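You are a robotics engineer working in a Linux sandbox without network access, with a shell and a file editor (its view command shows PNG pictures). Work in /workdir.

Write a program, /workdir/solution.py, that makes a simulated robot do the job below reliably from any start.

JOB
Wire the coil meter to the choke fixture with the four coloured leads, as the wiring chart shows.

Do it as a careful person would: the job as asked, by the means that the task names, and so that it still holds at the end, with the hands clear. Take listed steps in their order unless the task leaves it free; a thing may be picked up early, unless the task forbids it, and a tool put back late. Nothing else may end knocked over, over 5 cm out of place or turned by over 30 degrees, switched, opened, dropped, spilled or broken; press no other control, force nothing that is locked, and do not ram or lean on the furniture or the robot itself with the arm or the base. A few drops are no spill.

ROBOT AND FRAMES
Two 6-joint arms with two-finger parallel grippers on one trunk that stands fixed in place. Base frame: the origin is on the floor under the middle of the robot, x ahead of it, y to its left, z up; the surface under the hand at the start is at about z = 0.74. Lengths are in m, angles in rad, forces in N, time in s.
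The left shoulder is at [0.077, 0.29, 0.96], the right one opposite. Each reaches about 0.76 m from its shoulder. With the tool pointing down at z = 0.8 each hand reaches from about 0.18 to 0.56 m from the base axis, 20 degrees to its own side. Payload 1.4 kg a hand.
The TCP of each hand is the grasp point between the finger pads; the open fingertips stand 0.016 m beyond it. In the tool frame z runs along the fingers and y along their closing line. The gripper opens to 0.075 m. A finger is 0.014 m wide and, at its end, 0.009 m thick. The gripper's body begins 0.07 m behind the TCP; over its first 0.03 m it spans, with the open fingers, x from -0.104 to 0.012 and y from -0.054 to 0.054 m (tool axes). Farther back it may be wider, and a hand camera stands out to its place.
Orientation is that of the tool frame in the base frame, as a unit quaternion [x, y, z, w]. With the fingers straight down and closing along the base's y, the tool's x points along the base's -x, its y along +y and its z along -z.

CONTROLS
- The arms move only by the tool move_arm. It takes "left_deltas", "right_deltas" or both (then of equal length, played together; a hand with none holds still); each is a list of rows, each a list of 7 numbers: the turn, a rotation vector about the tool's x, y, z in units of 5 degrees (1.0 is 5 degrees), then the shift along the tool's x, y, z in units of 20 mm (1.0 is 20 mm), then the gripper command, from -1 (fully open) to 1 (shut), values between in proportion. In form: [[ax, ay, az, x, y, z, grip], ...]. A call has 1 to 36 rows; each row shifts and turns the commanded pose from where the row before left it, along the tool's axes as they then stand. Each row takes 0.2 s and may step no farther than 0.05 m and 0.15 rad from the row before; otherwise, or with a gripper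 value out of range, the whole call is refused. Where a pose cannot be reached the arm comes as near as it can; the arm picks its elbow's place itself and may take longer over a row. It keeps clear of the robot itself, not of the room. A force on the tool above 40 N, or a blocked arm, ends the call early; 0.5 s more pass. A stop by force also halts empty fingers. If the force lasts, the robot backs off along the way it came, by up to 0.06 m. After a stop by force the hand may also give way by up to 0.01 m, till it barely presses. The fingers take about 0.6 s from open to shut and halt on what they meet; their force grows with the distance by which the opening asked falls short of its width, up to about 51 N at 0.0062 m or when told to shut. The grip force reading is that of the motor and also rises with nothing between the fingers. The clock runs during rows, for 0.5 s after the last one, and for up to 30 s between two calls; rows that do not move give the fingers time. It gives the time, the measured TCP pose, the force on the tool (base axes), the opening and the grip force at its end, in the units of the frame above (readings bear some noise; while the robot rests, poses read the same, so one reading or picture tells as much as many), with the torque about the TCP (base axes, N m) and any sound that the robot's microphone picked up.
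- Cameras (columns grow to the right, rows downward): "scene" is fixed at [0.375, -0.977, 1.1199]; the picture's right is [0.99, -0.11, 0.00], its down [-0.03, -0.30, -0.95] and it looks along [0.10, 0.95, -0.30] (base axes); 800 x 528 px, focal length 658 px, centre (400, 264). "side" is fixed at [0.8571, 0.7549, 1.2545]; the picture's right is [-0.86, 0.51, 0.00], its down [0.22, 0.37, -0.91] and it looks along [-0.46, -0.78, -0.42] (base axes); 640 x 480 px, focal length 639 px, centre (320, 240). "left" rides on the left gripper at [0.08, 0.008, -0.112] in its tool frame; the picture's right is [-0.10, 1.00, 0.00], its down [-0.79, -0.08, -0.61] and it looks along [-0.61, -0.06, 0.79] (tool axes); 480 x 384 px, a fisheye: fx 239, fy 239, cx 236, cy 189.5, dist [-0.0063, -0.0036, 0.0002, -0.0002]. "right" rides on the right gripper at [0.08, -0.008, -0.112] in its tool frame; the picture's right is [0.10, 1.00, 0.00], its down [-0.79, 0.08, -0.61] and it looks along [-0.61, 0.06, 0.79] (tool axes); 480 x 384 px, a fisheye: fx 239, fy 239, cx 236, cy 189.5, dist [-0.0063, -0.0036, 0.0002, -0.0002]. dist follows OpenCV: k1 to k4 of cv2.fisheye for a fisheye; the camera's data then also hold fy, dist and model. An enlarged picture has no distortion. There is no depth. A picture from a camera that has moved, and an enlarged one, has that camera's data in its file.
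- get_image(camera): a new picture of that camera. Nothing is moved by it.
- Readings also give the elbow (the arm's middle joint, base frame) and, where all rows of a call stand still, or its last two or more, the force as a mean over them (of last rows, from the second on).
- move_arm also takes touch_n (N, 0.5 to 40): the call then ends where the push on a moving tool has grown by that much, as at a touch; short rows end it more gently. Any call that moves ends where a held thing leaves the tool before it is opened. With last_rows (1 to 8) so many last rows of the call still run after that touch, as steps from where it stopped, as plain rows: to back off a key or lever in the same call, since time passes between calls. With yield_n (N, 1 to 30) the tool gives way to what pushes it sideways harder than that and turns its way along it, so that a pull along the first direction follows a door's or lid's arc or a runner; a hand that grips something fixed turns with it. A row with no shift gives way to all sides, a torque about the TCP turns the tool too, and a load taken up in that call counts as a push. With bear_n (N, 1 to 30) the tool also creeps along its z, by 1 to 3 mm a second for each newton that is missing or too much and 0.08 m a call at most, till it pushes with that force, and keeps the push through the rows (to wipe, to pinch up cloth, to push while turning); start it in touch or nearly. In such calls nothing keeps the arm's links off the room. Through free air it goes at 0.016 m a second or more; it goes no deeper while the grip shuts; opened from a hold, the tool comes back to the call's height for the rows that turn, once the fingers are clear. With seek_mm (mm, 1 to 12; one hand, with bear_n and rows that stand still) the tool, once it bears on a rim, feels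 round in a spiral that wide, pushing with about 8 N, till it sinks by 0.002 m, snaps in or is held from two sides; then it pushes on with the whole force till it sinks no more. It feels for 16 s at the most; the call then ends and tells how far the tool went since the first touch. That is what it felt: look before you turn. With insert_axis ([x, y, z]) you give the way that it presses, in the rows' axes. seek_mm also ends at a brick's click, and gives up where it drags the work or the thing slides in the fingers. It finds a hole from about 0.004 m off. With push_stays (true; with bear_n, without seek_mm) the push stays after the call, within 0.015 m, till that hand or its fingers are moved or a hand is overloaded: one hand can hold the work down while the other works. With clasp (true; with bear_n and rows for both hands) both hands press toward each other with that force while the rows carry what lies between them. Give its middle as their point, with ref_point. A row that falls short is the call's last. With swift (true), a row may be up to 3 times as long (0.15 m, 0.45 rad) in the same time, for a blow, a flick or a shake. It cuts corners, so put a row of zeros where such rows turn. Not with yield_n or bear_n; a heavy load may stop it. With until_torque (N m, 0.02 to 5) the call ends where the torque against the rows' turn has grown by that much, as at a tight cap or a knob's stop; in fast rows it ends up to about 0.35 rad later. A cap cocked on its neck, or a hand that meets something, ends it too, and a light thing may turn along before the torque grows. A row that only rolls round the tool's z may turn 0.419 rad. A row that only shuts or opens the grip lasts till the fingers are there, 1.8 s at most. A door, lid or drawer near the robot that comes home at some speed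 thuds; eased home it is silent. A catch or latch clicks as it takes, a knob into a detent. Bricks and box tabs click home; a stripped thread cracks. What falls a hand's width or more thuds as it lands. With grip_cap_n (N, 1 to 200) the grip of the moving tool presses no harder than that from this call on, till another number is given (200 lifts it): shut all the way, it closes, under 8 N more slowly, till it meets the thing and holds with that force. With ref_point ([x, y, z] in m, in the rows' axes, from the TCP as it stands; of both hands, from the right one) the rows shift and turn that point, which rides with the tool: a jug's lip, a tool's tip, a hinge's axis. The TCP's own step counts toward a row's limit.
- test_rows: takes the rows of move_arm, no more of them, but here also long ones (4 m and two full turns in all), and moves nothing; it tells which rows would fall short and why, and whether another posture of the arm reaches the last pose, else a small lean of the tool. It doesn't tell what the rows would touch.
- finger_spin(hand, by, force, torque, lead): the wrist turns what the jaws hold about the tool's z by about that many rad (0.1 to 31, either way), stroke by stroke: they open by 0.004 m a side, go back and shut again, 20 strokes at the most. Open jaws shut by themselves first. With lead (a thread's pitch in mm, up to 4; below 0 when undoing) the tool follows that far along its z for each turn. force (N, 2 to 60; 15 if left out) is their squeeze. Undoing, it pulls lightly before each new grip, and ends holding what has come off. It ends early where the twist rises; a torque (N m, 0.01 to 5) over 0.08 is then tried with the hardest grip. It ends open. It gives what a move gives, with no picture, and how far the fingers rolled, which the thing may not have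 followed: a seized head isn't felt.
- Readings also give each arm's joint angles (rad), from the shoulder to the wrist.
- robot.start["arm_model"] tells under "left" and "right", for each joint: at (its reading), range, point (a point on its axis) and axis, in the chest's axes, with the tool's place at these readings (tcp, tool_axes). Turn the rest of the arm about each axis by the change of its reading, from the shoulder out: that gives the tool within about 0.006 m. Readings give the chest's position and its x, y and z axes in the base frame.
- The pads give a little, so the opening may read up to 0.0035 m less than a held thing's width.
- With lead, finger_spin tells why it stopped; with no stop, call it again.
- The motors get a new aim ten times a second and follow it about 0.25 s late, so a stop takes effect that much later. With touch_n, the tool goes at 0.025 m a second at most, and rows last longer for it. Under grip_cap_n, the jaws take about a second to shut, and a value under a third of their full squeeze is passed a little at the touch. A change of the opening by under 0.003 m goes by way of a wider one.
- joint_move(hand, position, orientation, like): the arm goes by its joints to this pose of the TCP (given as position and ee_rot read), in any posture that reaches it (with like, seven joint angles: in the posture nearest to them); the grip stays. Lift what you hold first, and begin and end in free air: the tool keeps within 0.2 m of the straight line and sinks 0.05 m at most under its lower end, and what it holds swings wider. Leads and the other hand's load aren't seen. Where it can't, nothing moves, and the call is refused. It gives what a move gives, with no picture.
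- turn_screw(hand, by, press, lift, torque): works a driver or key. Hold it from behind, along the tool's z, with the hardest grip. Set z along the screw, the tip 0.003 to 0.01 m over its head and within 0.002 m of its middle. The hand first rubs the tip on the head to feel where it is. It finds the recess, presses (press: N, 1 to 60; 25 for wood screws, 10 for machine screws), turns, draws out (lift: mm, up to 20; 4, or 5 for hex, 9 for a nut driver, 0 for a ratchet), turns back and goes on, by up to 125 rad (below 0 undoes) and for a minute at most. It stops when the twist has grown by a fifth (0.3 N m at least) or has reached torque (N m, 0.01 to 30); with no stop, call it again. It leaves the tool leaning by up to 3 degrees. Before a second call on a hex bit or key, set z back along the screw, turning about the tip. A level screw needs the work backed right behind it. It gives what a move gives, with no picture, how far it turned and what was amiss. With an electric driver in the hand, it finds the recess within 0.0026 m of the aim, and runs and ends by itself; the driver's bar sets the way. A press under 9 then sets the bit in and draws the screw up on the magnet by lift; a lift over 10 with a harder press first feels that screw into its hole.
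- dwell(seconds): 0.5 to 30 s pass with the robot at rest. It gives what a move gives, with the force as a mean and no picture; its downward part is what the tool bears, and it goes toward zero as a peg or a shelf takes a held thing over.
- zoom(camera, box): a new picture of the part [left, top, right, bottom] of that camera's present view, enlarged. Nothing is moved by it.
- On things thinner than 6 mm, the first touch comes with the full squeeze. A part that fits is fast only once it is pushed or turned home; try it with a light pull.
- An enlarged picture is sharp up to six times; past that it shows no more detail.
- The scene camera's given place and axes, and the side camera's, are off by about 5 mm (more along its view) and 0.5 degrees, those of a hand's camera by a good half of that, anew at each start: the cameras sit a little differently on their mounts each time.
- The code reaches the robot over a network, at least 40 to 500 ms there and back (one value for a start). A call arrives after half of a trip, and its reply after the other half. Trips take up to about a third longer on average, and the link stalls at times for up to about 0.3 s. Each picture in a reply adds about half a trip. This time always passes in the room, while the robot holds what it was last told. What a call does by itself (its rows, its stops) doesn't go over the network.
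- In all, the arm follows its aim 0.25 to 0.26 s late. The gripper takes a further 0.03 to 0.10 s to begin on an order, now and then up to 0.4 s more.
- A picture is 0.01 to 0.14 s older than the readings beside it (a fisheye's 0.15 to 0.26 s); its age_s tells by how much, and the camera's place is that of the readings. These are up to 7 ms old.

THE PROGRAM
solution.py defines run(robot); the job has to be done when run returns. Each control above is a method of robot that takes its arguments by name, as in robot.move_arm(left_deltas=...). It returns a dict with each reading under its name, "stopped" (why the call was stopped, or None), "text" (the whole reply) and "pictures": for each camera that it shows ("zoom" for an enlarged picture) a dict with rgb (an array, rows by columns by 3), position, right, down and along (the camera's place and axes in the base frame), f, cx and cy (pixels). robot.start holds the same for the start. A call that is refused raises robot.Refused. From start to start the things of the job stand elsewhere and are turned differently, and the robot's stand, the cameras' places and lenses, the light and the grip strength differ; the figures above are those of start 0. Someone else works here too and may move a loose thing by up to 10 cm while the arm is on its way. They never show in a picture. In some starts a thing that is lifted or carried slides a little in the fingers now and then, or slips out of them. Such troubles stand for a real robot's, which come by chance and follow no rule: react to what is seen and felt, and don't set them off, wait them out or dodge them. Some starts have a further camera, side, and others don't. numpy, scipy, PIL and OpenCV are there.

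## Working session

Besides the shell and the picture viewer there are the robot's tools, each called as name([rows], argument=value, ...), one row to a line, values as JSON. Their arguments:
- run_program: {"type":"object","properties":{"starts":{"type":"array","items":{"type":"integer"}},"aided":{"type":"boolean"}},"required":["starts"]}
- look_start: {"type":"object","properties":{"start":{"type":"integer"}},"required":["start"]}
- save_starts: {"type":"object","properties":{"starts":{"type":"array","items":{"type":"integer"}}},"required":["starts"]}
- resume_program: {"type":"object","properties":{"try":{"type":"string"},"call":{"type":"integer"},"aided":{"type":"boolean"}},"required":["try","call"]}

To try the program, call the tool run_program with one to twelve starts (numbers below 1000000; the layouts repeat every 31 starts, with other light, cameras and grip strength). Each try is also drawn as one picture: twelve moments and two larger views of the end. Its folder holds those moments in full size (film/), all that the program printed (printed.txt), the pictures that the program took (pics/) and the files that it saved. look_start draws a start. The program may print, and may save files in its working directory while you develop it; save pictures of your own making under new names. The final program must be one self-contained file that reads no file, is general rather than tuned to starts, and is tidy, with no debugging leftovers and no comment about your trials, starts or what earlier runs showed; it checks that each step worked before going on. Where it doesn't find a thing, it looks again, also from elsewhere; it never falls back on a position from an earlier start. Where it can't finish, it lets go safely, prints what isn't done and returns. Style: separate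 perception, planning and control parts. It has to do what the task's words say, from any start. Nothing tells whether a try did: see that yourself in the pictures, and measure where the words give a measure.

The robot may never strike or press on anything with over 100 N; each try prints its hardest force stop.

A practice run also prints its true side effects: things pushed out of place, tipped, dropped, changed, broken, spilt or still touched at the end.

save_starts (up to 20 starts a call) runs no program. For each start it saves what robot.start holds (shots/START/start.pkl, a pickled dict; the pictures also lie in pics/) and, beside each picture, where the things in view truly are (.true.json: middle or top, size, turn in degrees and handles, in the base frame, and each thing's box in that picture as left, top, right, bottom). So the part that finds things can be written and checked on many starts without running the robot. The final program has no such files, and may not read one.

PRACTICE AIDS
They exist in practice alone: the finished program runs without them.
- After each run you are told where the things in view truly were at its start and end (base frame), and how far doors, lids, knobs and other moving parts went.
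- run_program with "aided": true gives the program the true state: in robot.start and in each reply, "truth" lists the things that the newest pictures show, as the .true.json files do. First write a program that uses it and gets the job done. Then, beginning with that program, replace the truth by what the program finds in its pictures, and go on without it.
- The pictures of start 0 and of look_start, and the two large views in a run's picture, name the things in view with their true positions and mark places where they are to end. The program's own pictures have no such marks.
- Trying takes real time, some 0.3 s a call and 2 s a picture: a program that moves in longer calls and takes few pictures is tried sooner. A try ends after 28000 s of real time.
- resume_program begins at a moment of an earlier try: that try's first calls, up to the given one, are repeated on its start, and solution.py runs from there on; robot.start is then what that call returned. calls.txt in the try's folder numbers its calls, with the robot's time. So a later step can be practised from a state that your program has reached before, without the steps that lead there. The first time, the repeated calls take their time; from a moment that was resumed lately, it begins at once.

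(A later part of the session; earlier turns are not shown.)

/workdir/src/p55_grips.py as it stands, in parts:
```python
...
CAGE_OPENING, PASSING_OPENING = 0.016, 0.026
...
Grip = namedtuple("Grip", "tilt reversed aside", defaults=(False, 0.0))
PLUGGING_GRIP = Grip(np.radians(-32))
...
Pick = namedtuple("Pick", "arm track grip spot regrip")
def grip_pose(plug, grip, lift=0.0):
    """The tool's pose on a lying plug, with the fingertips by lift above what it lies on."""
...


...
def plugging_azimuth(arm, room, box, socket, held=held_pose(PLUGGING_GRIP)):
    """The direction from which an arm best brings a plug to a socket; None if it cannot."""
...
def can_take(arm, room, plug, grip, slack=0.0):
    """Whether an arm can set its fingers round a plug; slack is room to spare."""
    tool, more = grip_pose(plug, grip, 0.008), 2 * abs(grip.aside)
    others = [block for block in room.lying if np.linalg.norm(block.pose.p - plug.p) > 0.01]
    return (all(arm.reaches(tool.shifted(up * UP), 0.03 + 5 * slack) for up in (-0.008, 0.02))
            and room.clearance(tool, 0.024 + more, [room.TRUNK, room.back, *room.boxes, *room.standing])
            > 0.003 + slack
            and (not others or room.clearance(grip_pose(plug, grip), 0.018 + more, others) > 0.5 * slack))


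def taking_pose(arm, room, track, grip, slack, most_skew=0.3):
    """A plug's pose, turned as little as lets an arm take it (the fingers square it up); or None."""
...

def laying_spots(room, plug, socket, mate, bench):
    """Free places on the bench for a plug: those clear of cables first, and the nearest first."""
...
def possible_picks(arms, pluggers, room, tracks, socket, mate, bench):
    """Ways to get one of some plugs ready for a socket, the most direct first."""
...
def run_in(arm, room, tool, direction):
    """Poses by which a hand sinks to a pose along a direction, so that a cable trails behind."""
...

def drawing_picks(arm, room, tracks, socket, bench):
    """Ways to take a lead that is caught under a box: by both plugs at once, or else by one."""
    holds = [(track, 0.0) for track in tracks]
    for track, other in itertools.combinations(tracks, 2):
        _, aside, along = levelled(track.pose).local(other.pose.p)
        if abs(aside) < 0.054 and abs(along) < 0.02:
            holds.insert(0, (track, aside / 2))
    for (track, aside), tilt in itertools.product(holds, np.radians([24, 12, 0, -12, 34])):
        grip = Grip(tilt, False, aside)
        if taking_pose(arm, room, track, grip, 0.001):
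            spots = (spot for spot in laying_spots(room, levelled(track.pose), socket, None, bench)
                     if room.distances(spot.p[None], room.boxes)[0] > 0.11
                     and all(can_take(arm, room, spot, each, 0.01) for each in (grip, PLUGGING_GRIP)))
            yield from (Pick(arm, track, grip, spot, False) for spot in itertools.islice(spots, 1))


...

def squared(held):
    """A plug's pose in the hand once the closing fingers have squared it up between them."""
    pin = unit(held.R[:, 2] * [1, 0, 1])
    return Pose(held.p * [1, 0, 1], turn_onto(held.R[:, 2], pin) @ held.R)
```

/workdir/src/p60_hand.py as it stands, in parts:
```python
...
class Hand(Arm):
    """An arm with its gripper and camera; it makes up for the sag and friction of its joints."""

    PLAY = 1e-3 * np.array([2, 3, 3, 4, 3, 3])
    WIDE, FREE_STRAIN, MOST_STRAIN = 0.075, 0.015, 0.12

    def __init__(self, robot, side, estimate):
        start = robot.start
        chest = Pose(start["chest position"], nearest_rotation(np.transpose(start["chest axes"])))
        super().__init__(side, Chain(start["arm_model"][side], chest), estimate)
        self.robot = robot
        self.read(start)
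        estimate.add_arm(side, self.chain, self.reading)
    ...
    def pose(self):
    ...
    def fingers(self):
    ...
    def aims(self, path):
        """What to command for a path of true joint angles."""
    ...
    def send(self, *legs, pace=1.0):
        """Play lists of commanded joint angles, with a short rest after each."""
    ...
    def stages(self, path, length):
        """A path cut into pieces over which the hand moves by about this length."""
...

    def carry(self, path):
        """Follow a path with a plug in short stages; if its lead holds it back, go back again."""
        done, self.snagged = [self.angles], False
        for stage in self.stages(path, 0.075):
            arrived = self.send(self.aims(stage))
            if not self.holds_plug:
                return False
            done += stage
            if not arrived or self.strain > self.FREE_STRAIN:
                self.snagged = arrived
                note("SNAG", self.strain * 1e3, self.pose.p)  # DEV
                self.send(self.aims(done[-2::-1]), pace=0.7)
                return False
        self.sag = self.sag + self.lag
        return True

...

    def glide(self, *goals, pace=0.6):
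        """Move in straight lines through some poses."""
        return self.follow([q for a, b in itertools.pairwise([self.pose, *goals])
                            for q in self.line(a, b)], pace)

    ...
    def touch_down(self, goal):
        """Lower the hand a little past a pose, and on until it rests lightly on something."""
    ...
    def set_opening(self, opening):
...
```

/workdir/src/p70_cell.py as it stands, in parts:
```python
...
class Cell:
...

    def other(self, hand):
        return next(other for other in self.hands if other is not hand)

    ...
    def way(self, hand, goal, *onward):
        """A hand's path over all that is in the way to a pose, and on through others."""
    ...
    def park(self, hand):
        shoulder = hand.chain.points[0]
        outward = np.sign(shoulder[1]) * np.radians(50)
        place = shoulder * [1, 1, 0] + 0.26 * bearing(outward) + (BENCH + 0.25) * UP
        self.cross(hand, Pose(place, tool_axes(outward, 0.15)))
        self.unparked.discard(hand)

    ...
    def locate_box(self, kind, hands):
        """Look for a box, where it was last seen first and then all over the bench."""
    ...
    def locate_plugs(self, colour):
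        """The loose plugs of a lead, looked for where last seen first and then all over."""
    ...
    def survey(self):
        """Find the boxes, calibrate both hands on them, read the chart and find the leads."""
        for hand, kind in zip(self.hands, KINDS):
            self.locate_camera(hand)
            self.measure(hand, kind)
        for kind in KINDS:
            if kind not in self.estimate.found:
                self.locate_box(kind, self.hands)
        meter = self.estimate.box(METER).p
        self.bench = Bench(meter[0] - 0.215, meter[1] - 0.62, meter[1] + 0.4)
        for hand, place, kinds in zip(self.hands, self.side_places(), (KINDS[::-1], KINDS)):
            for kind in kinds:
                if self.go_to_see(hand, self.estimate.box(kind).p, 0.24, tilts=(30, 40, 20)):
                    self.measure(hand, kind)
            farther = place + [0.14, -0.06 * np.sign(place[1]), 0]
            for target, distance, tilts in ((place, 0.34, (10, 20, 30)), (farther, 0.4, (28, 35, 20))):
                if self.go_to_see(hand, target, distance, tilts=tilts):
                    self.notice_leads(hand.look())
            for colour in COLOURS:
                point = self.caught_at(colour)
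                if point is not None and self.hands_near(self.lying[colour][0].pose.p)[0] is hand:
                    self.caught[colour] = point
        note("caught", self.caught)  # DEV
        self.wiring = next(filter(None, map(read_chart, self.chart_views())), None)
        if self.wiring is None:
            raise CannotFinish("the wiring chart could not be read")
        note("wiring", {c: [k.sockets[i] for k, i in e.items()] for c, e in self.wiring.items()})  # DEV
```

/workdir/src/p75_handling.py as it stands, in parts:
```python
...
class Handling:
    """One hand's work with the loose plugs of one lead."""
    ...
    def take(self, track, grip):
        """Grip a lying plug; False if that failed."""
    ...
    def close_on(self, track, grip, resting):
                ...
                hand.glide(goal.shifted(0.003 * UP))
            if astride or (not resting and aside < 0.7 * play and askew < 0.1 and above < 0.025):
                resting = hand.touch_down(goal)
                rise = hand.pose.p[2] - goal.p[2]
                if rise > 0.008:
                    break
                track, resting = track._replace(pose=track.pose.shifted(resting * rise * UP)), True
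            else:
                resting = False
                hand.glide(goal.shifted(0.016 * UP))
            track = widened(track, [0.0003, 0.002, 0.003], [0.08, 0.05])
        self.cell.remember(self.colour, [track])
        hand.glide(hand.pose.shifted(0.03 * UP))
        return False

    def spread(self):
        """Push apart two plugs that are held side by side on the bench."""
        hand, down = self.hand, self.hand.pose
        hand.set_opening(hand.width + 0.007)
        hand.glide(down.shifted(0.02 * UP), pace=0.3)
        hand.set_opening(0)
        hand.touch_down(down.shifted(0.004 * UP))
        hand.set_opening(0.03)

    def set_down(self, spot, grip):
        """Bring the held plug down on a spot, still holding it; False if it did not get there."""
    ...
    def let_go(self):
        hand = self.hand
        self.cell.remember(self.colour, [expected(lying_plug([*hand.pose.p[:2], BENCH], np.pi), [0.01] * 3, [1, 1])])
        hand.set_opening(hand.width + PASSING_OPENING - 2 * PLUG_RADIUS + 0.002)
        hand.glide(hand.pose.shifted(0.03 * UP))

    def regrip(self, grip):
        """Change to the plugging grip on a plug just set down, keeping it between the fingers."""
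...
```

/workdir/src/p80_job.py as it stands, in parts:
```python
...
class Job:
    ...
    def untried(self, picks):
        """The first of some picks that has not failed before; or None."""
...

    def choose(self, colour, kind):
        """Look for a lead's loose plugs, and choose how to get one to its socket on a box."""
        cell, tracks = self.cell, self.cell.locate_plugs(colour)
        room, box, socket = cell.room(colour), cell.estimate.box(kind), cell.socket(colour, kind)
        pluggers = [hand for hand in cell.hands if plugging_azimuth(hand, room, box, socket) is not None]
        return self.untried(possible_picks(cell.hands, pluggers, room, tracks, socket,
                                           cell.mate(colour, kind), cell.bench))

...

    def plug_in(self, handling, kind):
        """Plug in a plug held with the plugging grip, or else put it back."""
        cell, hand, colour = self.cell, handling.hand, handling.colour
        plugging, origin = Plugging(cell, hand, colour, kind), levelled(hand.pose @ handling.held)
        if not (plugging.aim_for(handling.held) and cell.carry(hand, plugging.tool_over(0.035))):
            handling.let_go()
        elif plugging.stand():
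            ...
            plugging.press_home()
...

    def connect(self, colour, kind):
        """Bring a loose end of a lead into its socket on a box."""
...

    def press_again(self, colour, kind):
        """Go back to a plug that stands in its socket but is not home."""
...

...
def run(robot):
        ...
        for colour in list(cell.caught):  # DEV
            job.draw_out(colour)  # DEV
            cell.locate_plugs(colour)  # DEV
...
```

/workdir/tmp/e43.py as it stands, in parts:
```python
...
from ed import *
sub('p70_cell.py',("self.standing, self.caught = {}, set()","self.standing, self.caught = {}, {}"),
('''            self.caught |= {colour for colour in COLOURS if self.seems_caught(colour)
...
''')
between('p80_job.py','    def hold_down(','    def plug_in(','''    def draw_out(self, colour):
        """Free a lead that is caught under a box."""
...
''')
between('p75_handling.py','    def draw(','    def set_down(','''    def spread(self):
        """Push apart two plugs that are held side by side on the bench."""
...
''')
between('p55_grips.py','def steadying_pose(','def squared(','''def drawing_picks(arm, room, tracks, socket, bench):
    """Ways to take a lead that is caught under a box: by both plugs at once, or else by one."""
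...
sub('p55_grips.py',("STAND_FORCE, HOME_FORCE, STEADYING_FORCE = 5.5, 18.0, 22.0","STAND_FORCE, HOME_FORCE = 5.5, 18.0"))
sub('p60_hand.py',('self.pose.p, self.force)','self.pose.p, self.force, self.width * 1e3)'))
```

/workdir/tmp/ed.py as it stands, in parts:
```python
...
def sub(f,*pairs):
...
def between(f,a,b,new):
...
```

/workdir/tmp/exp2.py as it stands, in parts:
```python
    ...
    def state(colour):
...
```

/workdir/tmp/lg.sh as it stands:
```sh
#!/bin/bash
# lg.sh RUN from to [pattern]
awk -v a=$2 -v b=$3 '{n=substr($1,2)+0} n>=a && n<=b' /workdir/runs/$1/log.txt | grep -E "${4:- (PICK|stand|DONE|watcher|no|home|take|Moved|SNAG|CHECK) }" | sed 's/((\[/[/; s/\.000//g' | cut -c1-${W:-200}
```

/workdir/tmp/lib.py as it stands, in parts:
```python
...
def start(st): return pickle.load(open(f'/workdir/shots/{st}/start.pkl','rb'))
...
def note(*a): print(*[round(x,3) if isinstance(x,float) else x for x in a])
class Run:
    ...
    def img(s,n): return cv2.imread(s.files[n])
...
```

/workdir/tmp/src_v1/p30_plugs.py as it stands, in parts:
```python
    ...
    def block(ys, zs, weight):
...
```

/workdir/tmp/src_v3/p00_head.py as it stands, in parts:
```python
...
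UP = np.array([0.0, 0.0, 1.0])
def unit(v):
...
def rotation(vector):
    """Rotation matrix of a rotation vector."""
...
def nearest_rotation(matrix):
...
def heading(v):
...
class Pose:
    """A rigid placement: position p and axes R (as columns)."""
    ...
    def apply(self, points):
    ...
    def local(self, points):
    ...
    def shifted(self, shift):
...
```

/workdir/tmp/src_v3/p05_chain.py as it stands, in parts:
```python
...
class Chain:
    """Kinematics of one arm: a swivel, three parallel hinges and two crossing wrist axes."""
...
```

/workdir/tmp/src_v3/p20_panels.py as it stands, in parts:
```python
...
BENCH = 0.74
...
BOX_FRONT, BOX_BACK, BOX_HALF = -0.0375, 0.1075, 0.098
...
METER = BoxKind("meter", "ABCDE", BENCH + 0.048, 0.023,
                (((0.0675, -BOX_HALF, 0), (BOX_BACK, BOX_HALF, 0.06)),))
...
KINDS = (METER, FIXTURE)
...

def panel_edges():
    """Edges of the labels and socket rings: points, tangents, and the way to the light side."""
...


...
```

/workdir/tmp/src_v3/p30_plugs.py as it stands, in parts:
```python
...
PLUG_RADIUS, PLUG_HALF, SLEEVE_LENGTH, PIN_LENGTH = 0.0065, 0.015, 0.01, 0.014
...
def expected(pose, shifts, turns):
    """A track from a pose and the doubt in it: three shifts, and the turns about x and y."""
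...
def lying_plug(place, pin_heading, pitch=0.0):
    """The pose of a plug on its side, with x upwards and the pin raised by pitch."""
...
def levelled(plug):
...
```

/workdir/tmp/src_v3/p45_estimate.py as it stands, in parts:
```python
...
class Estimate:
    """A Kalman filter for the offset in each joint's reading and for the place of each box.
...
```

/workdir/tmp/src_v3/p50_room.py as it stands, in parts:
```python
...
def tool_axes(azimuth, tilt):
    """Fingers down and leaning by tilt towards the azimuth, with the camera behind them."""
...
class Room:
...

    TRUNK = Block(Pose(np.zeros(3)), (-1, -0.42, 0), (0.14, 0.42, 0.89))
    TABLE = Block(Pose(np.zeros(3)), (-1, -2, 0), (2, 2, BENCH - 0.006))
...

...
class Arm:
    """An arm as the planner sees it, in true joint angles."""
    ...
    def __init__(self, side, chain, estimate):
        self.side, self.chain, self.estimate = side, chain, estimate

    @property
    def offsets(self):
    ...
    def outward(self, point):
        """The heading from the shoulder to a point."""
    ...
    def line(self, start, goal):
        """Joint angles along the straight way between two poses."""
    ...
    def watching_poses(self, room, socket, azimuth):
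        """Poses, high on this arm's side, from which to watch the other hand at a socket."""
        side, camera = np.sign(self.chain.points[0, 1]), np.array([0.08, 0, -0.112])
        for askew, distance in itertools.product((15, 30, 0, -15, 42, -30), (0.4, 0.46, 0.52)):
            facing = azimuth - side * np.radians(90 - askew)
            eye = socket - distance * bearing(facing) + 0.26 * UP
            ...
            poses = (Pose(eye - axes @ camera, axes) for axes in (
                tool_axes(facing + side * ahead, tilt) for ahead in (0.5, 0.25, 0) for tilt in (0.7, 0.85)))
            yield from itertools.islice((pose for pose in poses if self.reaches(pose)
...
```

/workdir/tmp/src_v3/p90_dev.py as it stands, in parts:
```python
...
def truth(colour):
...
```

```bash
cd /workdir/tmp; W=330 ./lg.sh 021_start3 42 47 " play "; W=330 ./lg.sh 021_start20 76 80 " play ";  W=230 ./lg.sh 021_start29 41 46 " play "; W=230 ./lg.sh 021_start14 59 80 " (play|take|sight) "; W=200 ./lg.sh 021_start1 43 58 " play "; W=200 ./lg.sh 021_start9 41 52 " play "; python - <<'E'
from lib import *
T=[]
for s in (1,14,15,20,9,29):
    R=Run(f'021_start{s}'); ks=sorted(R.files); 
    for k in ks[-2:]:
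        im=cv2.resize(R.img(k),(480,400)); cv2.putText(im,f'{s} {k}',(5,25),0,.8,(255,0,255),2); T.append(im)
H=[np.hstack(T[i:i+4]) for i in range(0,len(T),4)]
cv2.imwrite('a.png',np.vstack(H))
E
```

```text
#42 80s play left 6 [0.492 0.234 0.865] strain 28.7 F (5.5 -1 -8.3) w 0.024 
#43 82s play left 6 [0.503 0.229 0.935] strain 1.768 F (0.200 -0.200 -0.200) w 0 (heard: thud, thud)
#44 83s play left 1 [0.503 0.228 0.936] strain 0.290 F (1.400 -0.200 -0.200) w 0.015 
#45 85s play left 4 [0.502 0.228 0.964] strain 2.6 F (-0.700 0.700 0.300) w 0.015 
#46 87s play left 7 [0.445 0.129 0.928] strain 3.2 F (1.500 0.200 0.400) w 0.015 
#76 145s play right 6 [0.387 -0.287 0.861] strain 31.3 F (-2.5 -0.300 -6.2) w 0.024 
#77 147s play right 6 [0.413 -0.284 0.931] strain 2.1 F (0.200 -0.200 -0.900) w 0 (heard: thud, thud)
#78 148s play right 1 [0.413 -0.284 0.931] strain 1.757 F (-0.100 0.500 1.400) w 0.015 
#79 150s play right 4 [0.413 -0.284 0.958] strain 2.5 F (-0.300 -0.400 0.600) w 0.015 
#80 152s play right 7 [0.325 -0.173 0.914] strain 1.062 F (0.700 0.300 1.300) w 0.015 
#41 75s play right 6 [0.442 -0.156 1.068] strain 2.6 F (-0.900 -0.300 -0.700) w 0.024 
#42 77s play right 5 [0.464 -0.168 1.014] strain 1.464 F (3.0 0.900 1.500) w 0 (heard: thud, thud)
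#43 78s play right 1 [0.464 -0.167 1.012] strain 2.7 F (-0.700 -0.900 0) w 0.015 
#44 80s play right 4 [0.464 -0.166 1.041] strain 1.474 F (-2.2 -0.800 -0.700) w 0.015 
#45 82s play right 7 [0.438 -0.126 0.912] strain 1.437 F (1.100 0.200 0.200) w 0.015 
#59 118s sight red 1 72 [-1.8 -0.2 -2.2 -162.9 4.0 0.0] [1.6 0.4 1.0 0.8 -3.2 -0.0]
#59 118s sight red 1 70 [-0.6 0.6 0.9 -161.7 5.3 0.0] [-0.0 -0.0 -0.0 0.1 -4.4 -0.0]
#60 123s play right 10 [0.287 -0.246 0.798] strain 4.1 F (0.100 0.500 1.200) w 0.075 
#61 123s sight red 1 66 [-3.2 -0.8 -0.6 0.1 -0.2 0.0] [1.6 -0.1 1.6 0.0 0.1 0.0]
#61 123s take False 1.172 4.1 42.3 0.215 [0.306 -0.265 0.745] 12.1 [0.283 -0.219 0.746] -72.0 90) ([0.296 -0.261 0.746] -72.0 90))
#62 125s play right 4 [0.289 -0.246 0.792] strain 21.1 F (0.600 0.500 1) w 0.075 (right hand out of reach, approached as far as the arm can: row 2 (row 2: the arm would meet the robot's body; short by 0.013 m and 0.0 rad))
#63 125s sight red 1 66 [-1.4 -0.3 -1.7 -0.1 -0.2 0.0] [0.941 -0.076 0.999 0.013 0.126 0]
#63 125s take False 2.6 3.2 36.8 4.2 [0.307 -0.265 0.744] 8.0 [0.283 -0.219 0.746] -72.0 90) ([0.296 -0.261 0.746] -72.0 90))
#64 126s play right 4 [0.289 -0.246 0.792] strain 21.8 F (-0.300 0.500 0.200) w 0.075 (right hand out of reach, approached as far as the arm can: row 1 (row 1: the arm would meet the robot's body; short by 0.006 m and 0.017 rad))
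#65 126s sight red 1 66 [-0.919 0.088 -1.093 0.007 -0.105 0] [0.699 -0.063 0.742 0.007 0.085 0]
#65 126s take False 2.9 3.2 37.0 4.2 [0.307 -0.265 0.744] 8.0 [0.283 -0.219 0.746] -72.0 90) ([0.296 -0.261 0.746] -72.0 90))
#66 128s play right 4 [0.288 -0.246 0.792] strain 22.0 F (-0.900 1.500 0.400) w 0.075 (right hand out of reach, approached as far as the arm can: row 1 (row 1: the arm would meet the robot's body; short by 0.006 m and 0.017 rad))
#67 128s sight red 1 66 [-0.574 0.074 -0.643 -0.029 -0.233 0] [0.460 -0.042 0.485 0.017 0.192 0]
#67 128s take False 3.2 3.1 37.1 4.2 [0.308 -0.265 0.744] 8.0 [0.283 -0.219 0.746] -72.0 90) ([0.296 -0.261 0.746] -72.0 90))
#68 130s play right 4 [0.288 -0.246 0.792] strain 22.2 F (0.800 0.100 0.200) w 0.075 (right hand out of reach, approached as far as the arm can: row 1 (row 1: the arm would meet the robot's body; short by 0.006 m and 0.017 rad))
#69 130s sight red 1 66 [-0.413 0.085 -0.440 0.015 -0.152 0] [0.342 -0.032 0.361 0.010 0.124 0]
#69 130s take False 3.4 3.2 37.2 4.1 [0.308 -0.265 0.744] 8.0 [0.283 -0.219 0.746] -72.0 90) ([0.296 -0.261 0.746] -72.0 90))
#70 131s play right 4 [0.288 -0.246 0.792] strain 22.1 F (-1 0.100 0.900) w 0.075 (right hand out of reach, approached as far as the arm can: row 1 (row 1: the arm would meet the robot's body; short by 0.006 m and 0.017 rad))
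#71 131s sight red 1 66 [-0.437 0.136 -0.464 0.102 -0.151 0] [0.371 -0.036 0.392 0.008 0.121 0]
#71 131s take False 3.4 3.1 37.2 4.2 [0.308 -0.265 0.744] 8.0 [0.283 -0.219 0.746] -72.0 90) ([0.296 -0.261 0.746] -72.0 90))
#72 133s play right 4 [0.288 -0.246 0.792] strain 22.2 F (0.100 1.500 0.600) w 0.075 (right hand out of reach, approached as far as the arm can: row 1 (row 1: the arm would meet the robot's body; short by 0.005 m and 0.017 rad))
#73 133s sight red 1 66 [-0.307 0.082 -0.355 -0.009 -0.123 0] [0.265 -0.026 0.280 0.009 0.102 0]
#73 133s take False 3.6 3.1 37.2 4.2 [0.308 -0.264 0.744] 8.0 [0.283 -0.219 0.746] -72.0 90) ([0.296 -0.261 0.746] -72.0 90))
#74 135s play right 4 [0.288 -0.247 0.792] strain 22.3 F (0.300 0.400 0.300) w 0.075 (right hand out of reach, approached as far as the arm can: row 1 (row 1: the arm would meet the robot's body; short by 0.006 m and 0.017 rad))
#75 136s play right 4 [0.287 -0.247 0.821] strain 1.767 F (-0.200 0.400 -0.900) w 0.075 
#76 139s play right 10 [0.304 -0.264 0.843] strain 0.928 F (0.100 1.200 0.500) w 0.075 
#77 139s sight red 0.972 70 [-2.3 0.7 -1.3 -161.8 0.9 0.0] [2.0 -0.3 1.0 -0.1 -0.9 -0.0]
#77 139s sight red 1 72 [-3.2 -0.1 -3.3 -162.0 1.0 0.0] [3.2 0.2 1.7 0.1 -1.0 -0.0]
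#77 139s sight yellow 0.531 34 [3.2 -0.7 -3.3 104.0 0.7 0.0] [0.030 0.059 0.525 -0.059 -0.733 0]
#77 139s sight green 1 74 [-5.2 -3.9 -0.4 -151.7 0.0 0.0] [4.2 3.3 1.5 0.1 -0.0 -0.0]
#77 139s sight green 1 74 [-5.6 -3.2 -1.2 -152.2 0.3 0.0] [4.6 2.5 1.7 0.2 -0.3 -0.0]
#78 139s sight red 1 70 [-1.2 0.9 -0.1 -161.4 4.2 0.0] [0.7 -0.1 0.4 -0.5 -3.4 -0.0]
#78 139s sight red 1 70 [-0.3 0.4 -1.8 -162.7 5.4 0.0] [0.7 0.0 0.5 0.3 -4.4 -0.0]
#79 145s play right 13 [0.221 -0.495 0.997] strain 10.5 F (0.600 0.800 0.400) w 0.075 
#43 74s play left 6 [0.507 0.182 1.020] strain 50.0 F (5.6 -1.100 -8.0) w 0.024 
#44 76s play left 6 [0.523 0.198 0.958] strain 3.0 F (3.3 0.100 0.600) w 0.024 
#45 77s play left 5 [0.513 0.221 0.889] strain 3.8 F (3.5 -0.300 -0.600) w 0.024 
#46 79s play left 5 [0.484 0.241 0.829] strain 2.9 F (1.700 -1 0.800) w 0.024 
#47 80s play left 5 [0.440 0.265 0.787] strain 2.8 F (0.900 0.100 -0.100) w 0.024 
#48 82s play left 5 [0.392 0.296 0.771] strain 12.7 F (1.800 -0.400 2.9) w 0.024 
#49 84s play left 5 [0.390 0.295 0.763] strain 12.5 F (-0.300 0 7.3) w 0.024 
#50 85s play left 1 [0.378 0.298 0.755] strain 2.6 F (0.300 0.200 2.2) w 0.031 
#51 87s play left 6 [0.379 0.296 0.777] strain 12.5 F (-0.100 1 -0.400) w 0.031 
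#52 88s play left 1 [0.378 0.295 0.777] strain 1.003 F (-0.400 0 -0.300) w 0 
#53 89s play left 5 [0.390 0.295 0.767] strain 1.996 F (-0.400 0.300 0.700) w 0 
#54 90s play left 2 [0.390 0.295 0.767] strain 5.4 F (-1.400 0 6.1) w 0 
#55 92s play left 1 [0.391 0.294 0.768] strain 7.0 F (-0.300 1.100 0.800) w 0.030 
#56 92s play left 1 [0.391 0.294 0.768] strain 6.9 F (0.300 0.100 -0.400) w 0.045 
#57 94s play left 5 [0.389 0.294 0.797] strain 2.1 F (0.500 0.500 -0.700) w 0.045 
#58 97s play left 12 [0.383 0.077 0.928] strain 1.621 F (0 1.400 -0.700) w 0.045 
#41 74s play right 6 [0.370 -0.331 1.067] strain 3.5 F (0.300 -0.500 -0.700) w 0.024 
#42 76s play right 5 [0.401 -0.347 1.019] strain 1.352 F (-0.300 -0.400 0.200) w 0.024 
#43 77s play right 5 [0.427 -0.364 0.958] strain 2.0 F (0.400 -0.200 0) w 0.024 
#44 79s play right 5 [0.438 -0.381 0.898] strain 1.603 F (-0.300 0.200 1.600) w 0.024 
#45 81s play right 5 [0.436 -0.396 0.839] strain 1.562 F (1.100 0.200 0.300) w 0.024 
#46 82s play right 5 [0.408 -0.401 0.789] strain 2.2 F (-0.600 -0.200 1.100) w 0.024 
#47 84s play right 5 [0.354 -0.406 0.773] strain 18.0 F (-0.900 -0.800 2.0) w 0.023 
#48 88s play right 17 [0.372 -0.332 1.065] strain 3.0 F (-0.200 0.400 -1) w 0.024 
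#49 89s play right 1 [0.372 -0.332 1.065] strain 2.8 F (-0.500 1.100 -1.100) w 0.039 (heard: thud, thud)
#50 91s play right 4 [0.374 -0.332 1.095] strain 2.1 F (-0.600 0.400 -0.800) w 0.039 
#51 93s play right 9 [0.339 -0.224 0.912] strain 0.933 F (1.600 0.600 0.400) w 0.039 
```

View /workdir/tmp/a.png

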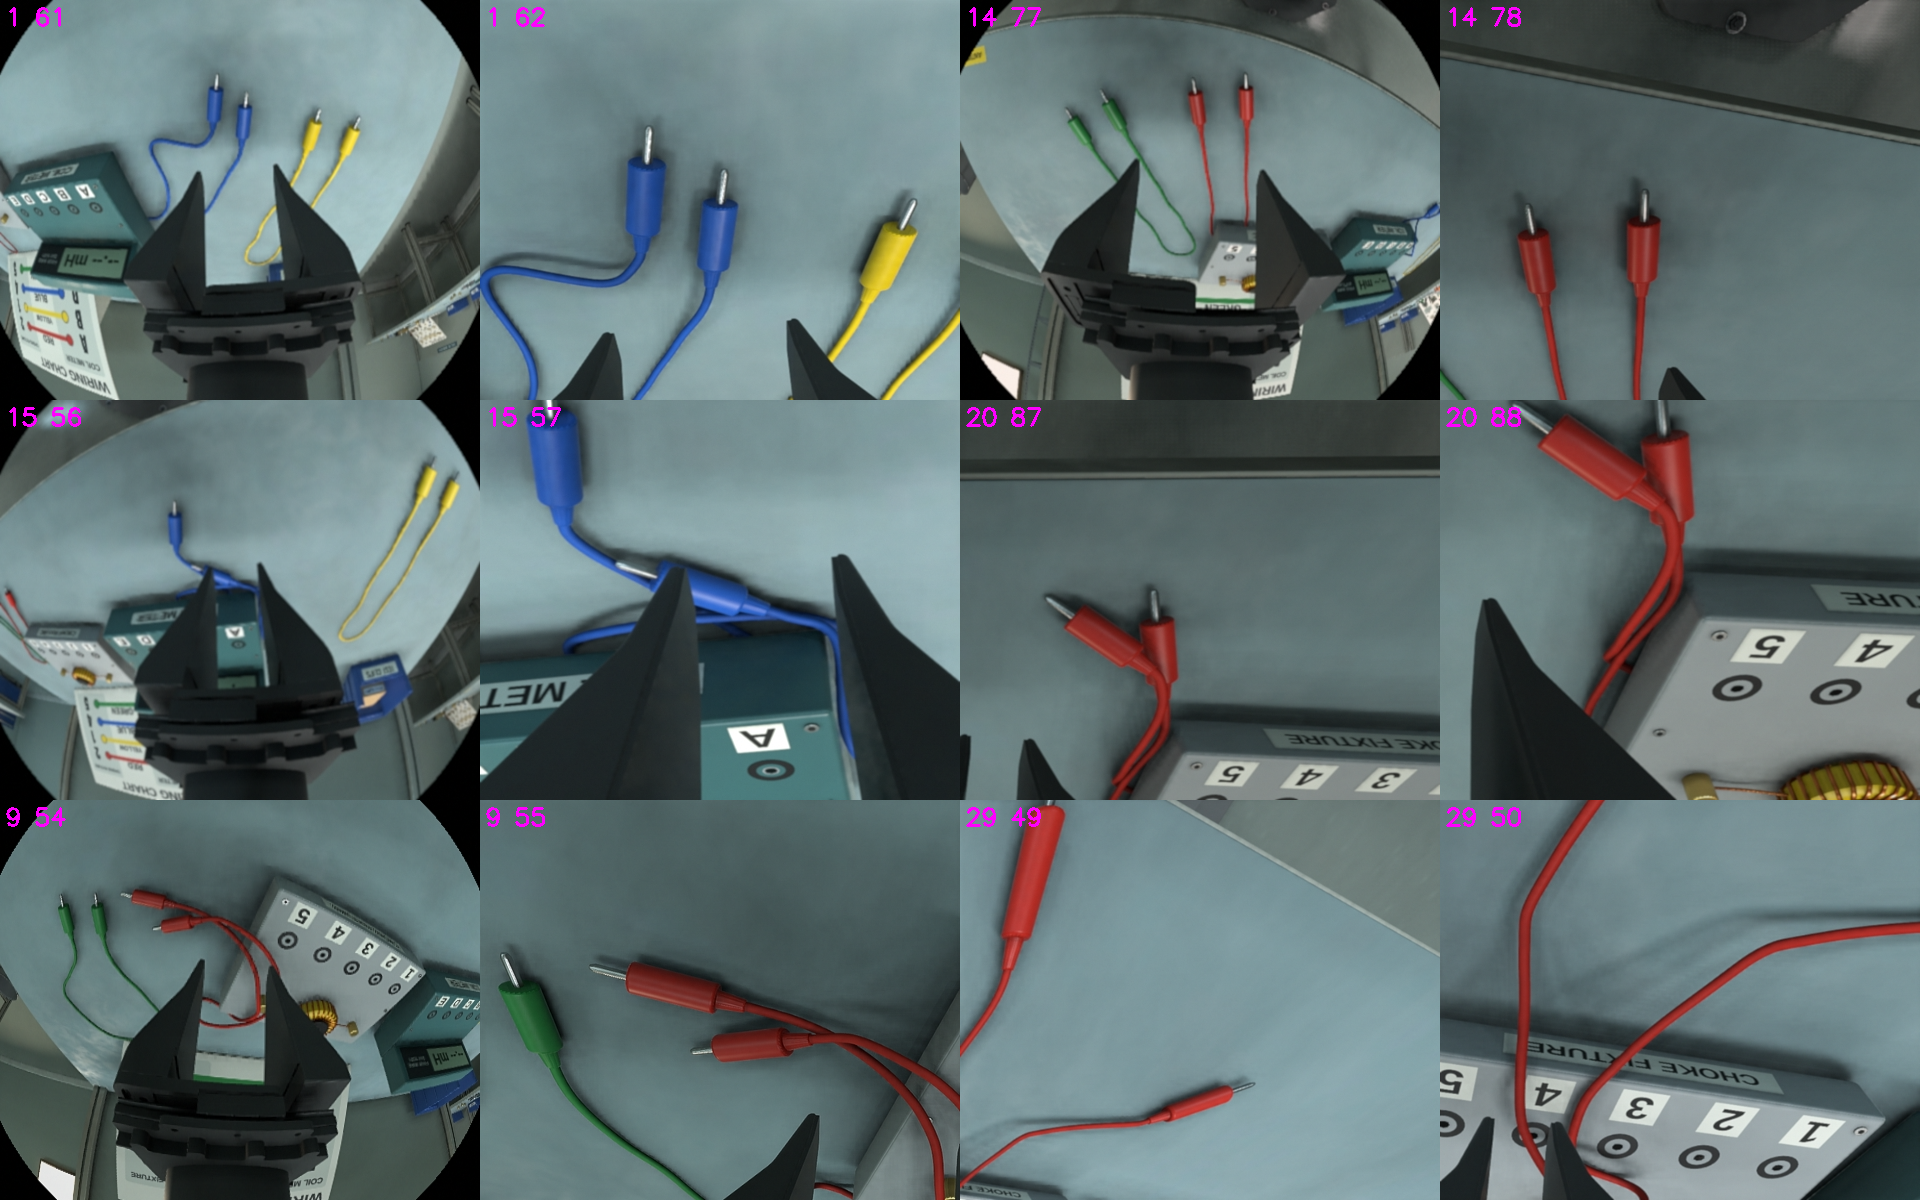

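```bash
cd /workdir/src; cat > ../tmp/e44.py <<'E'
import sys; sys.path.insert(0,'/workdir/tmp')
from ed import *
between('p55_grips.py','def drawing_picks(','def squared(','''def hoisting_picks(arm, room, tracks, anchor, mate, bench):
    """Ways to take a lead that is caught under a box, and to lay it down well to the side."""
    aim = lying_plug([0.36, anchor[1] + 0.28 * arm.sign, BENCH], np.pi)
    for track, tilt in itertools.product(tracks, np.radians([24, 12, 0, -12])):
        if taking_pose(arm, room, track, Grip(tilt), 0.003):
            spots = (spot for spot in laying_spots(room, aim, aim.p, mate, bench)
                     if all(can_take(arm, room, spot, grip, 0.01) for grip in (Grip(tilt), PLUGGING_GRIP)))
            yield from (Pick(arm, track, Grip(tilt), spot, False) for spot in itertools.islice(spots, 1))


def hoisting_path(arm, start, anchor, mate, onward):
    """Joint angles that raise a lead over the anchor, where it leaves a box, and lay it out again.

    Pulled straight up, the lead takes the box's weight off itself and does not drag it along.
    The wrist rolls so that the pull cannot swivel the plug in the fingers.
    """
    offset = (anchor - start.p) * [1, 1, 0]
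    places = [anchor - 0.025 * unit(offset) + rise * UP for rise in (0.14, 0.25, 0.35, 0.45, 0.57)]
    places += [np.array([x, anchor[1] + out * arm.sign, BENCH + rise])
               for x, out, rise in ((0.37, 0.17, 0.55), (0.5, 0.22, 0.25))]
    poses = [start, start.shifted(0.3 * offset + 0.07 * UP)]
    for place in places:
        roll = rotation(arm.sign * min(5 * (place[2] - BENCH - 0.14), 1.5) * UP)
        leans = (Pose(place, tool_axes(arm.outward(place), tilt) @ roll) for tilt in np.arange(0.4, 1.9, 0.1))
        if mate is None or np.linalg.norm(place - mate) < 0.47:
            poses += itertools.islice(filter(arm.reaches, leans), 1)
    return [q for a, b in itertools.pairwise([*poses, *onward]) for q in arm.line(a, b)]


def spreading_picks(arms, room, tracks):
    """Ways to take a plug together with another that lies too close beside it."""
    for track, other in itertools.product(tracks, room.lying):
        _, aside, along = levelled(track.pose).local(other.pose.p)
        if 0.007 < abs(aside) < 0.026 and abs(along) < 0.025:
            for tilt, arm in itertools.product(np.radians([0, 12, -12, 24, 34]), arms):
                if taking_pose(arm, room, track, Grip(tilt, False, aside / 2), 0.002):
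                    yield Pick(arm, track, Grip(tilt, False, aside / 2), None, False)


''')
sub('p55_grips.py',('''    others = [block for block in room.lying if np.linalg.norm(block.pose.p - plug.p) > 0.01]
    return (all''','''    others = [block for block in room.lying if all(
        np.linalg.norm(block.pose.p - plug.apply([0, y, 0])) > 0.01 + more for y in (0, 2 * grip.aside))]
    return (all'''))
sub('p50_room.py',('''        self.side, self.chain, self.estimate = side, chain, estimate
''','''        self.side, self.chain, self.estimate = side, chain, estimate
        self.sign = np.sign(chain.points[0, 1])
'''),("side, camera = np.sign(self.chain.points[0, 1]), np.array([0.08, 0, -0.112])","camera = np.array([0.08, 0, -0.112])"),
("azimuth - side * np.radians(90","azimuth - self.sign * np.radians(90"),("facing + side * ahead","facing + self.sign * ahead"),
("(0.14, 0.42, 0.89)","(0.148, 0.42, 0.9)"))
sub('p70_cell.py',("outward = np.sign(shoulder[1]) * np.radians(50)","outward = hand.sign * np.radians(50)"),("-0.06 * np.sign(place[1])","-0.06 * hand.sign"))
between('p60_hand.py','    def carry(','    def glide(','''    def carry(self, path, most_strain=FREE_STRAIN, stride=0.075):
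        """Follow a path with a plug in short stages; if its lead holds it back, go back again."""
        done, stages, self.snagged = [self.angles], self.stages(path, stride), False
        for stage in stages:
            arrived = self.send(self.aims(stage))
            note("TUG", self.strain * 1e3, self.pose.p, self.force, self.width * 1e3) if stride < 0.07 else 0  # DEV
            if not self.holds_plug:
                return False
            done += stage
            landed = stage is stages[-1] and self.force[2] > 1
            if not arrived or (self.strain > most_strain and not landed):
                self.snagged = arrived
                note("SNAG", self.strain * 1e3, self.pose.p)  # DEV
                self.send(self.aims(done[-2::-1]), pace=0.7)
                return False
        if self.strain < self.FREE_STRAIN:
            self.sag = self.sag + self.lag
        return True

''')
sub('p60_hand.py',("WIDE, FREE_STRAIN, MOST_STRAIN = 0.075, 0.015, 0.12","WIDE, FREE_STRAIN, MOST_STRAIN = 0.075, 0.015, 0.08"))
sub('p75_handling.py',('''                resting = False
                hand.glide(goal.shifted(0.016 * UP))
''','''                resting = False
                if not hand.glide(goal.shifted(0.016 * UP)):
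                    break
'''),
('''    def spread(self):''','''    def hoist(self, anchor, mate, spot, grip):
        """Draw the held lead out from under a box, and bring its plug down on a spot."""
        hand, tool = self.hand, grip_pose(spot, grip)
        onward = run_in(hand, self.cell.room(), tool, spot.R[:, 2])
        if hand.carry(hoisting_path(hand, hand.pose, anchor, mate, onward), hand.MOST_STRAIN, 0.06):
            hand.touch_down(tool)

    def spread(self):'''),
('''        hand.set_opening(hand.width + PASSING_OPENING - 2 * PLUG_RADIUS + 0.002)
''','''        hand.set_opening(max(hand.width, PASSING_OPENING))
'''),("hand.set_opening(0.03)","hand.set_opening(0.04)"))
between('p80_job.py','    def choose(','    def plug_in(','''    def take(self, colour, picks):
        """Grip a plug by the first untried one of some picks: that pick, and its handling if it worked."""
        pick = self.untried(picks)
        if pick is None:
            return None, None
        note("PICK", colour, pick.arm.side, pick.track.pose.p, pick.grip, pick.regrip, pick.spot and (pick.spot.p, heading(pick.spot.R[:, 2]) * 57.3), truth(colour))  # DEV
        handling = Handling(self.cell, pick.arm, colour)
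        if handling.take(pick.track, pick.grip):
            return pick, handling
        self.failed.append(pick)
        return pick, None

    def draw_out(self, colour, kind, tracks):
        """Free a lead that is caught under a box; False if there is no way to try."""
        cell, anchor, mate = self.cell, self.cell.caught[colour], self.cell.mate(colour, kind)
        hand = cell.hands[0 if anchor[1] > self.middle else 1]
        tracks = sorted(tracks, key=lambda track: np.linalg.norm(track.pose.p - anchor))
        note("DRAW", colour, anchor)  # DEV
        pick, handling = self.take(colour, hoisting_picks(hand, cell.room(colour), tracks, anchor, mate, cell.bench))
        if handling or not pick:
            del cell.caught[colour]
        if handling:
            handling.hoist(anchor, mate, pick.spot, pick.grip)
            handling.let_go()
            cell.locate_box(cell.box_near(anchor), [hand])
        return pick is not None

    def spread(self, colour, tracks):
        """Push a plug and its close neighbour apart; False if there is no way to try."""
        note("SPREAD", colour)  # DEV
        pick, handling = self.take(colour, spreading_picks(self.cell.hands, self.cell.room(colour), tracks))
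        if handling:
            handling.spread()
            handling.let_go()
        return pick is not None

''')
between('p80_job.py','    def connect(','    def press_again(','''    def bring(self, colour, kind, tracks):
        """Take a loose plug to its socket on a box, or a step towards that; False if there is no way."""
        cell = self.cell
        room, box, socket = cell.room(colour), cell.estimate.box(kind), cell.socket(colour, kind)
        pluggers = [hand for hand in cell.hands if plugging_azimuth(hand, room, box, socket) is not None]
        pick, handling = self.take(colour, possible_picks(cell.hands, pluggers, room, tracks, socket,
                                                          cell.mate(colour, kind), cell.bench))
        if handling:
            pick.arm.snagged = False
            if pick.spot is not None and not (handling.set_down(pick.spot, pick.grip) and pick.regrip):
                handling.let_go()
            elif pick.spot is None or handling.regrip(pick.grip):
                self.plug_in(handling, kind)
            else:
                self.failed.append(pick._replace(track=expected(pick.spot, [0] * 3, [0, 0])))
            if pick.arm.snagged:
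                culprit = cell.estimate.box(cell.box_near(pick.track.pose.p))
                cell.caught[colour] = nearest_foot(culprit, pick.track.pose.apply([0, 0, -0.1]))
        return pick is not None

    def connect(self, colour, kind):
        """Bring a loose end of a lead into its socket on a box."""
        cell = self.cell
        for _ in range(10):
            if (colour, kind) in cell.standing:
                return
            tracks = cell.locate_plugs(colour)
            note("END", colour, kind.name, len(tracks))  # DEV
            if not ((colour in cell.caught and self.draw_out(colour, kind, tracks))
                    or self.bring(colour, kind, tracks) or self.spread(colour, tracks)):
                note("NOPICK", colour, kind.name, truth(colour))  # DEV
                return

''')
sub('p80_job.py',("            job.draw_out(colour)  # DEV","            job.draw_out(colour, METER, cell.locate_plugs(colour))  # DEV"))
sub('p70_cell.py',('''    def other(self''','''    def box_near(self, point):
        return min(KINDS, key=lambda kind: np.linalg.norm(self.estimate.box(kind).p - point))

    def other(self'''))
sub('p20_panels.py',('''def panel_edges():''','''def nearest_foot(box, point):
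    """The point of a box's footprint that is nearest to a point."""
    x, y, _ = box.local(point)
    return box.apply([np.clip(x, BOX_FRONT, BOX_BACK), np.clip(y, -BOX_HALF, BOX_HALF), BENCH - box.p[2]])


def panel_edges():'''))
E
python ../tmp/e44.py; python ../tmp/build.py; cd ../tmp; cat > t35.py <<'E'
from lib import *
d=start(1); chest=Pose(d['chest position'],nearest_rotation(np.array(d['chest axes']).T)); E=Estimate(); E.state[[3,9]]=-0.08
arms=[Arm(s,Chain(d['arm_model'][s],chest),E) for s in ('left','right')]
print(arms[0].chain.limits)
for arm,pl,h,anchor in [(arms[0],[.408,.216,.746],150,[.538,.166,.74]),(arms[0],[.284,.175,.746],158,[.414,.152,.74]),(arms[1],[.346,-.13,.746],180,[.468,-.158,.74]),(arms[1],[.326,-.047,.746],186,[.47,-.05,.74])]:
    st=grip_pose(lying_plug(pl,np.radians(h)),Grip(.4)); goal=grip_pose(lying_plug([.36,anchor[1]+.28*arm.sign,.746],np.pi),Grip(.4))
    P=hoisting_path(arm,st,np.array(anchor),None,[goal])
    print(len(P)); 
    for q in P[::4]: print(arm.chain.pose(q).p,np.degrees(q).round())
E
python t35.py | head -50
```

```text
2257 lines
[[-2.583  3.019]
 [-1.536  2.059]
 [ 0.035  3.054]
 [-1.536  1.536]
 [ 0.035  3.107]
 [-2.059  2.059]]
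57
[0.417 0.214 0.78 ] [ 12.  26. 122.  10.  83. -16.]
[0.479 0.189 0.853] [14. 29. 98. 31. 87. -8.]
[0.515 0.175 0.924] [ 17.  34.  74.  49.  90. -11.]
[0.515 0.175 1.01 ] [ 19.  32.  57.  66.  92. -34.]
[0.515 0.175 1.09 ] [ 21.  32.  41.  78.  93. -56.]
[0.515 0.175 1.17 ] [ 22.  20.  49.  69.  95. -76.]
[0.515 0.175 1.262] [ 23.  14.  48.  59.  97. -82.]
[0.479 0.215 1.305] [ 21.   5.  52.  57. 100. -81.]
[0.406 0.296 1.295] [ 14.  -7.  59.  68. 103. -78.]
[0.392 0.344 1.24 ] [  5.  -9.  69.  69. 102. -69.]
[0.435 0.361 1.14 ] [  0.   0.  77.  63. 100. -52.]
[0.478 0.378 1.04 ] [ -5.  17.  75.  60.  95. -36.]
[0.471 0.398 0.943] [-11.  21.  89.  48.  89. -27.]
[0.413 0.422 0.85 ] [-19.  17. 115.  25.  85. -26.]
[0.354 0.446 0.757] [-28.  25. 132.   2.  79. -26.]
54
[0.292 0.175 0.78 ] [ 29.   9. 148.   0.  93.   6.]
[0.366 0.161 0.862] [ 25.   9. 123.  25.  91.   1.]
[0.389 0.157 0.946] [ 26.   8. 105.  45.  91. -17.]
[0.389 0.157 1.03 ] [ 29.   6.  88.  63.  92. -38.]
[0.389 0.157 1.11 ] [ 31.   6.  72.  76.  94. -58.]
[0.389 0.157 1.19 ] [ 33.  -2.  69.  74.  96. -78.]
[0.389 0.157 1.286] [ 34.   2.  47.  78.  99. -79.]
[0.38  0.239 1.3  ] [ 25.  -6.  53.  77. 102. -78.]
[0.381 0.326 1.265] [  9. -11.  66.  71. 102. -73.]
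[0.424 0.343 1.165] [  4.  -3.  76.  64. 101. -56.]
[0.467 0.359 1.065] [ -2.  11.  77.  60.  96. -40.]
[0.485 0.378 0.967] [ -8.  23.  81.  53.  90. -28.]
[0.427 0.402 0.873] [-14.  17. 111.  30.  86. -25.]
[0.369 0.426 0.78 ] [-23.  21. 131.   7.  81. -24.]
56
[ 0.353 -0.133  0.78 ] [ 32.  22. 129.  10. 102.  30.]
[ 0.411 -0.146  0.853] [ 25.  20. 112.  26.  95.  13.]
[ 0.444 -0.153  0.924] [ 22.  20.  95.  43.  91. -11.]
[ 0.444 -0.153  1.01 ] [ 25.  18.  78.  61.  92. -34.]
[ 0.444 -0.153  1.09 ] [ 27.  21.  56.  80.  92. -55.]
[ 0.444 -0.153  1.17 ] [ 29.  12.  56.  76.  95. -74.]
[ 0.444 -0.153  1.262] [ 30.   7.  50.  70.  97. -81.]
[ 0.423 -0.203  1.304] [ 27.  -1.  52.  68. 101. -79.]
[ 0.381 -0.303  1.293] [ 14. -10.  60.  73. 103. -78.]
[ 0.403 -0.34   1.215] [  5.  -8.  72.  67. 102. -64.]
[ 0.446 -0.357  1.115] [  0.   4.  78.  62.  99. -47.]
[ 0.489 -0.374  1.015] [ -6.  21.  73.  60.  93. -32.]
```

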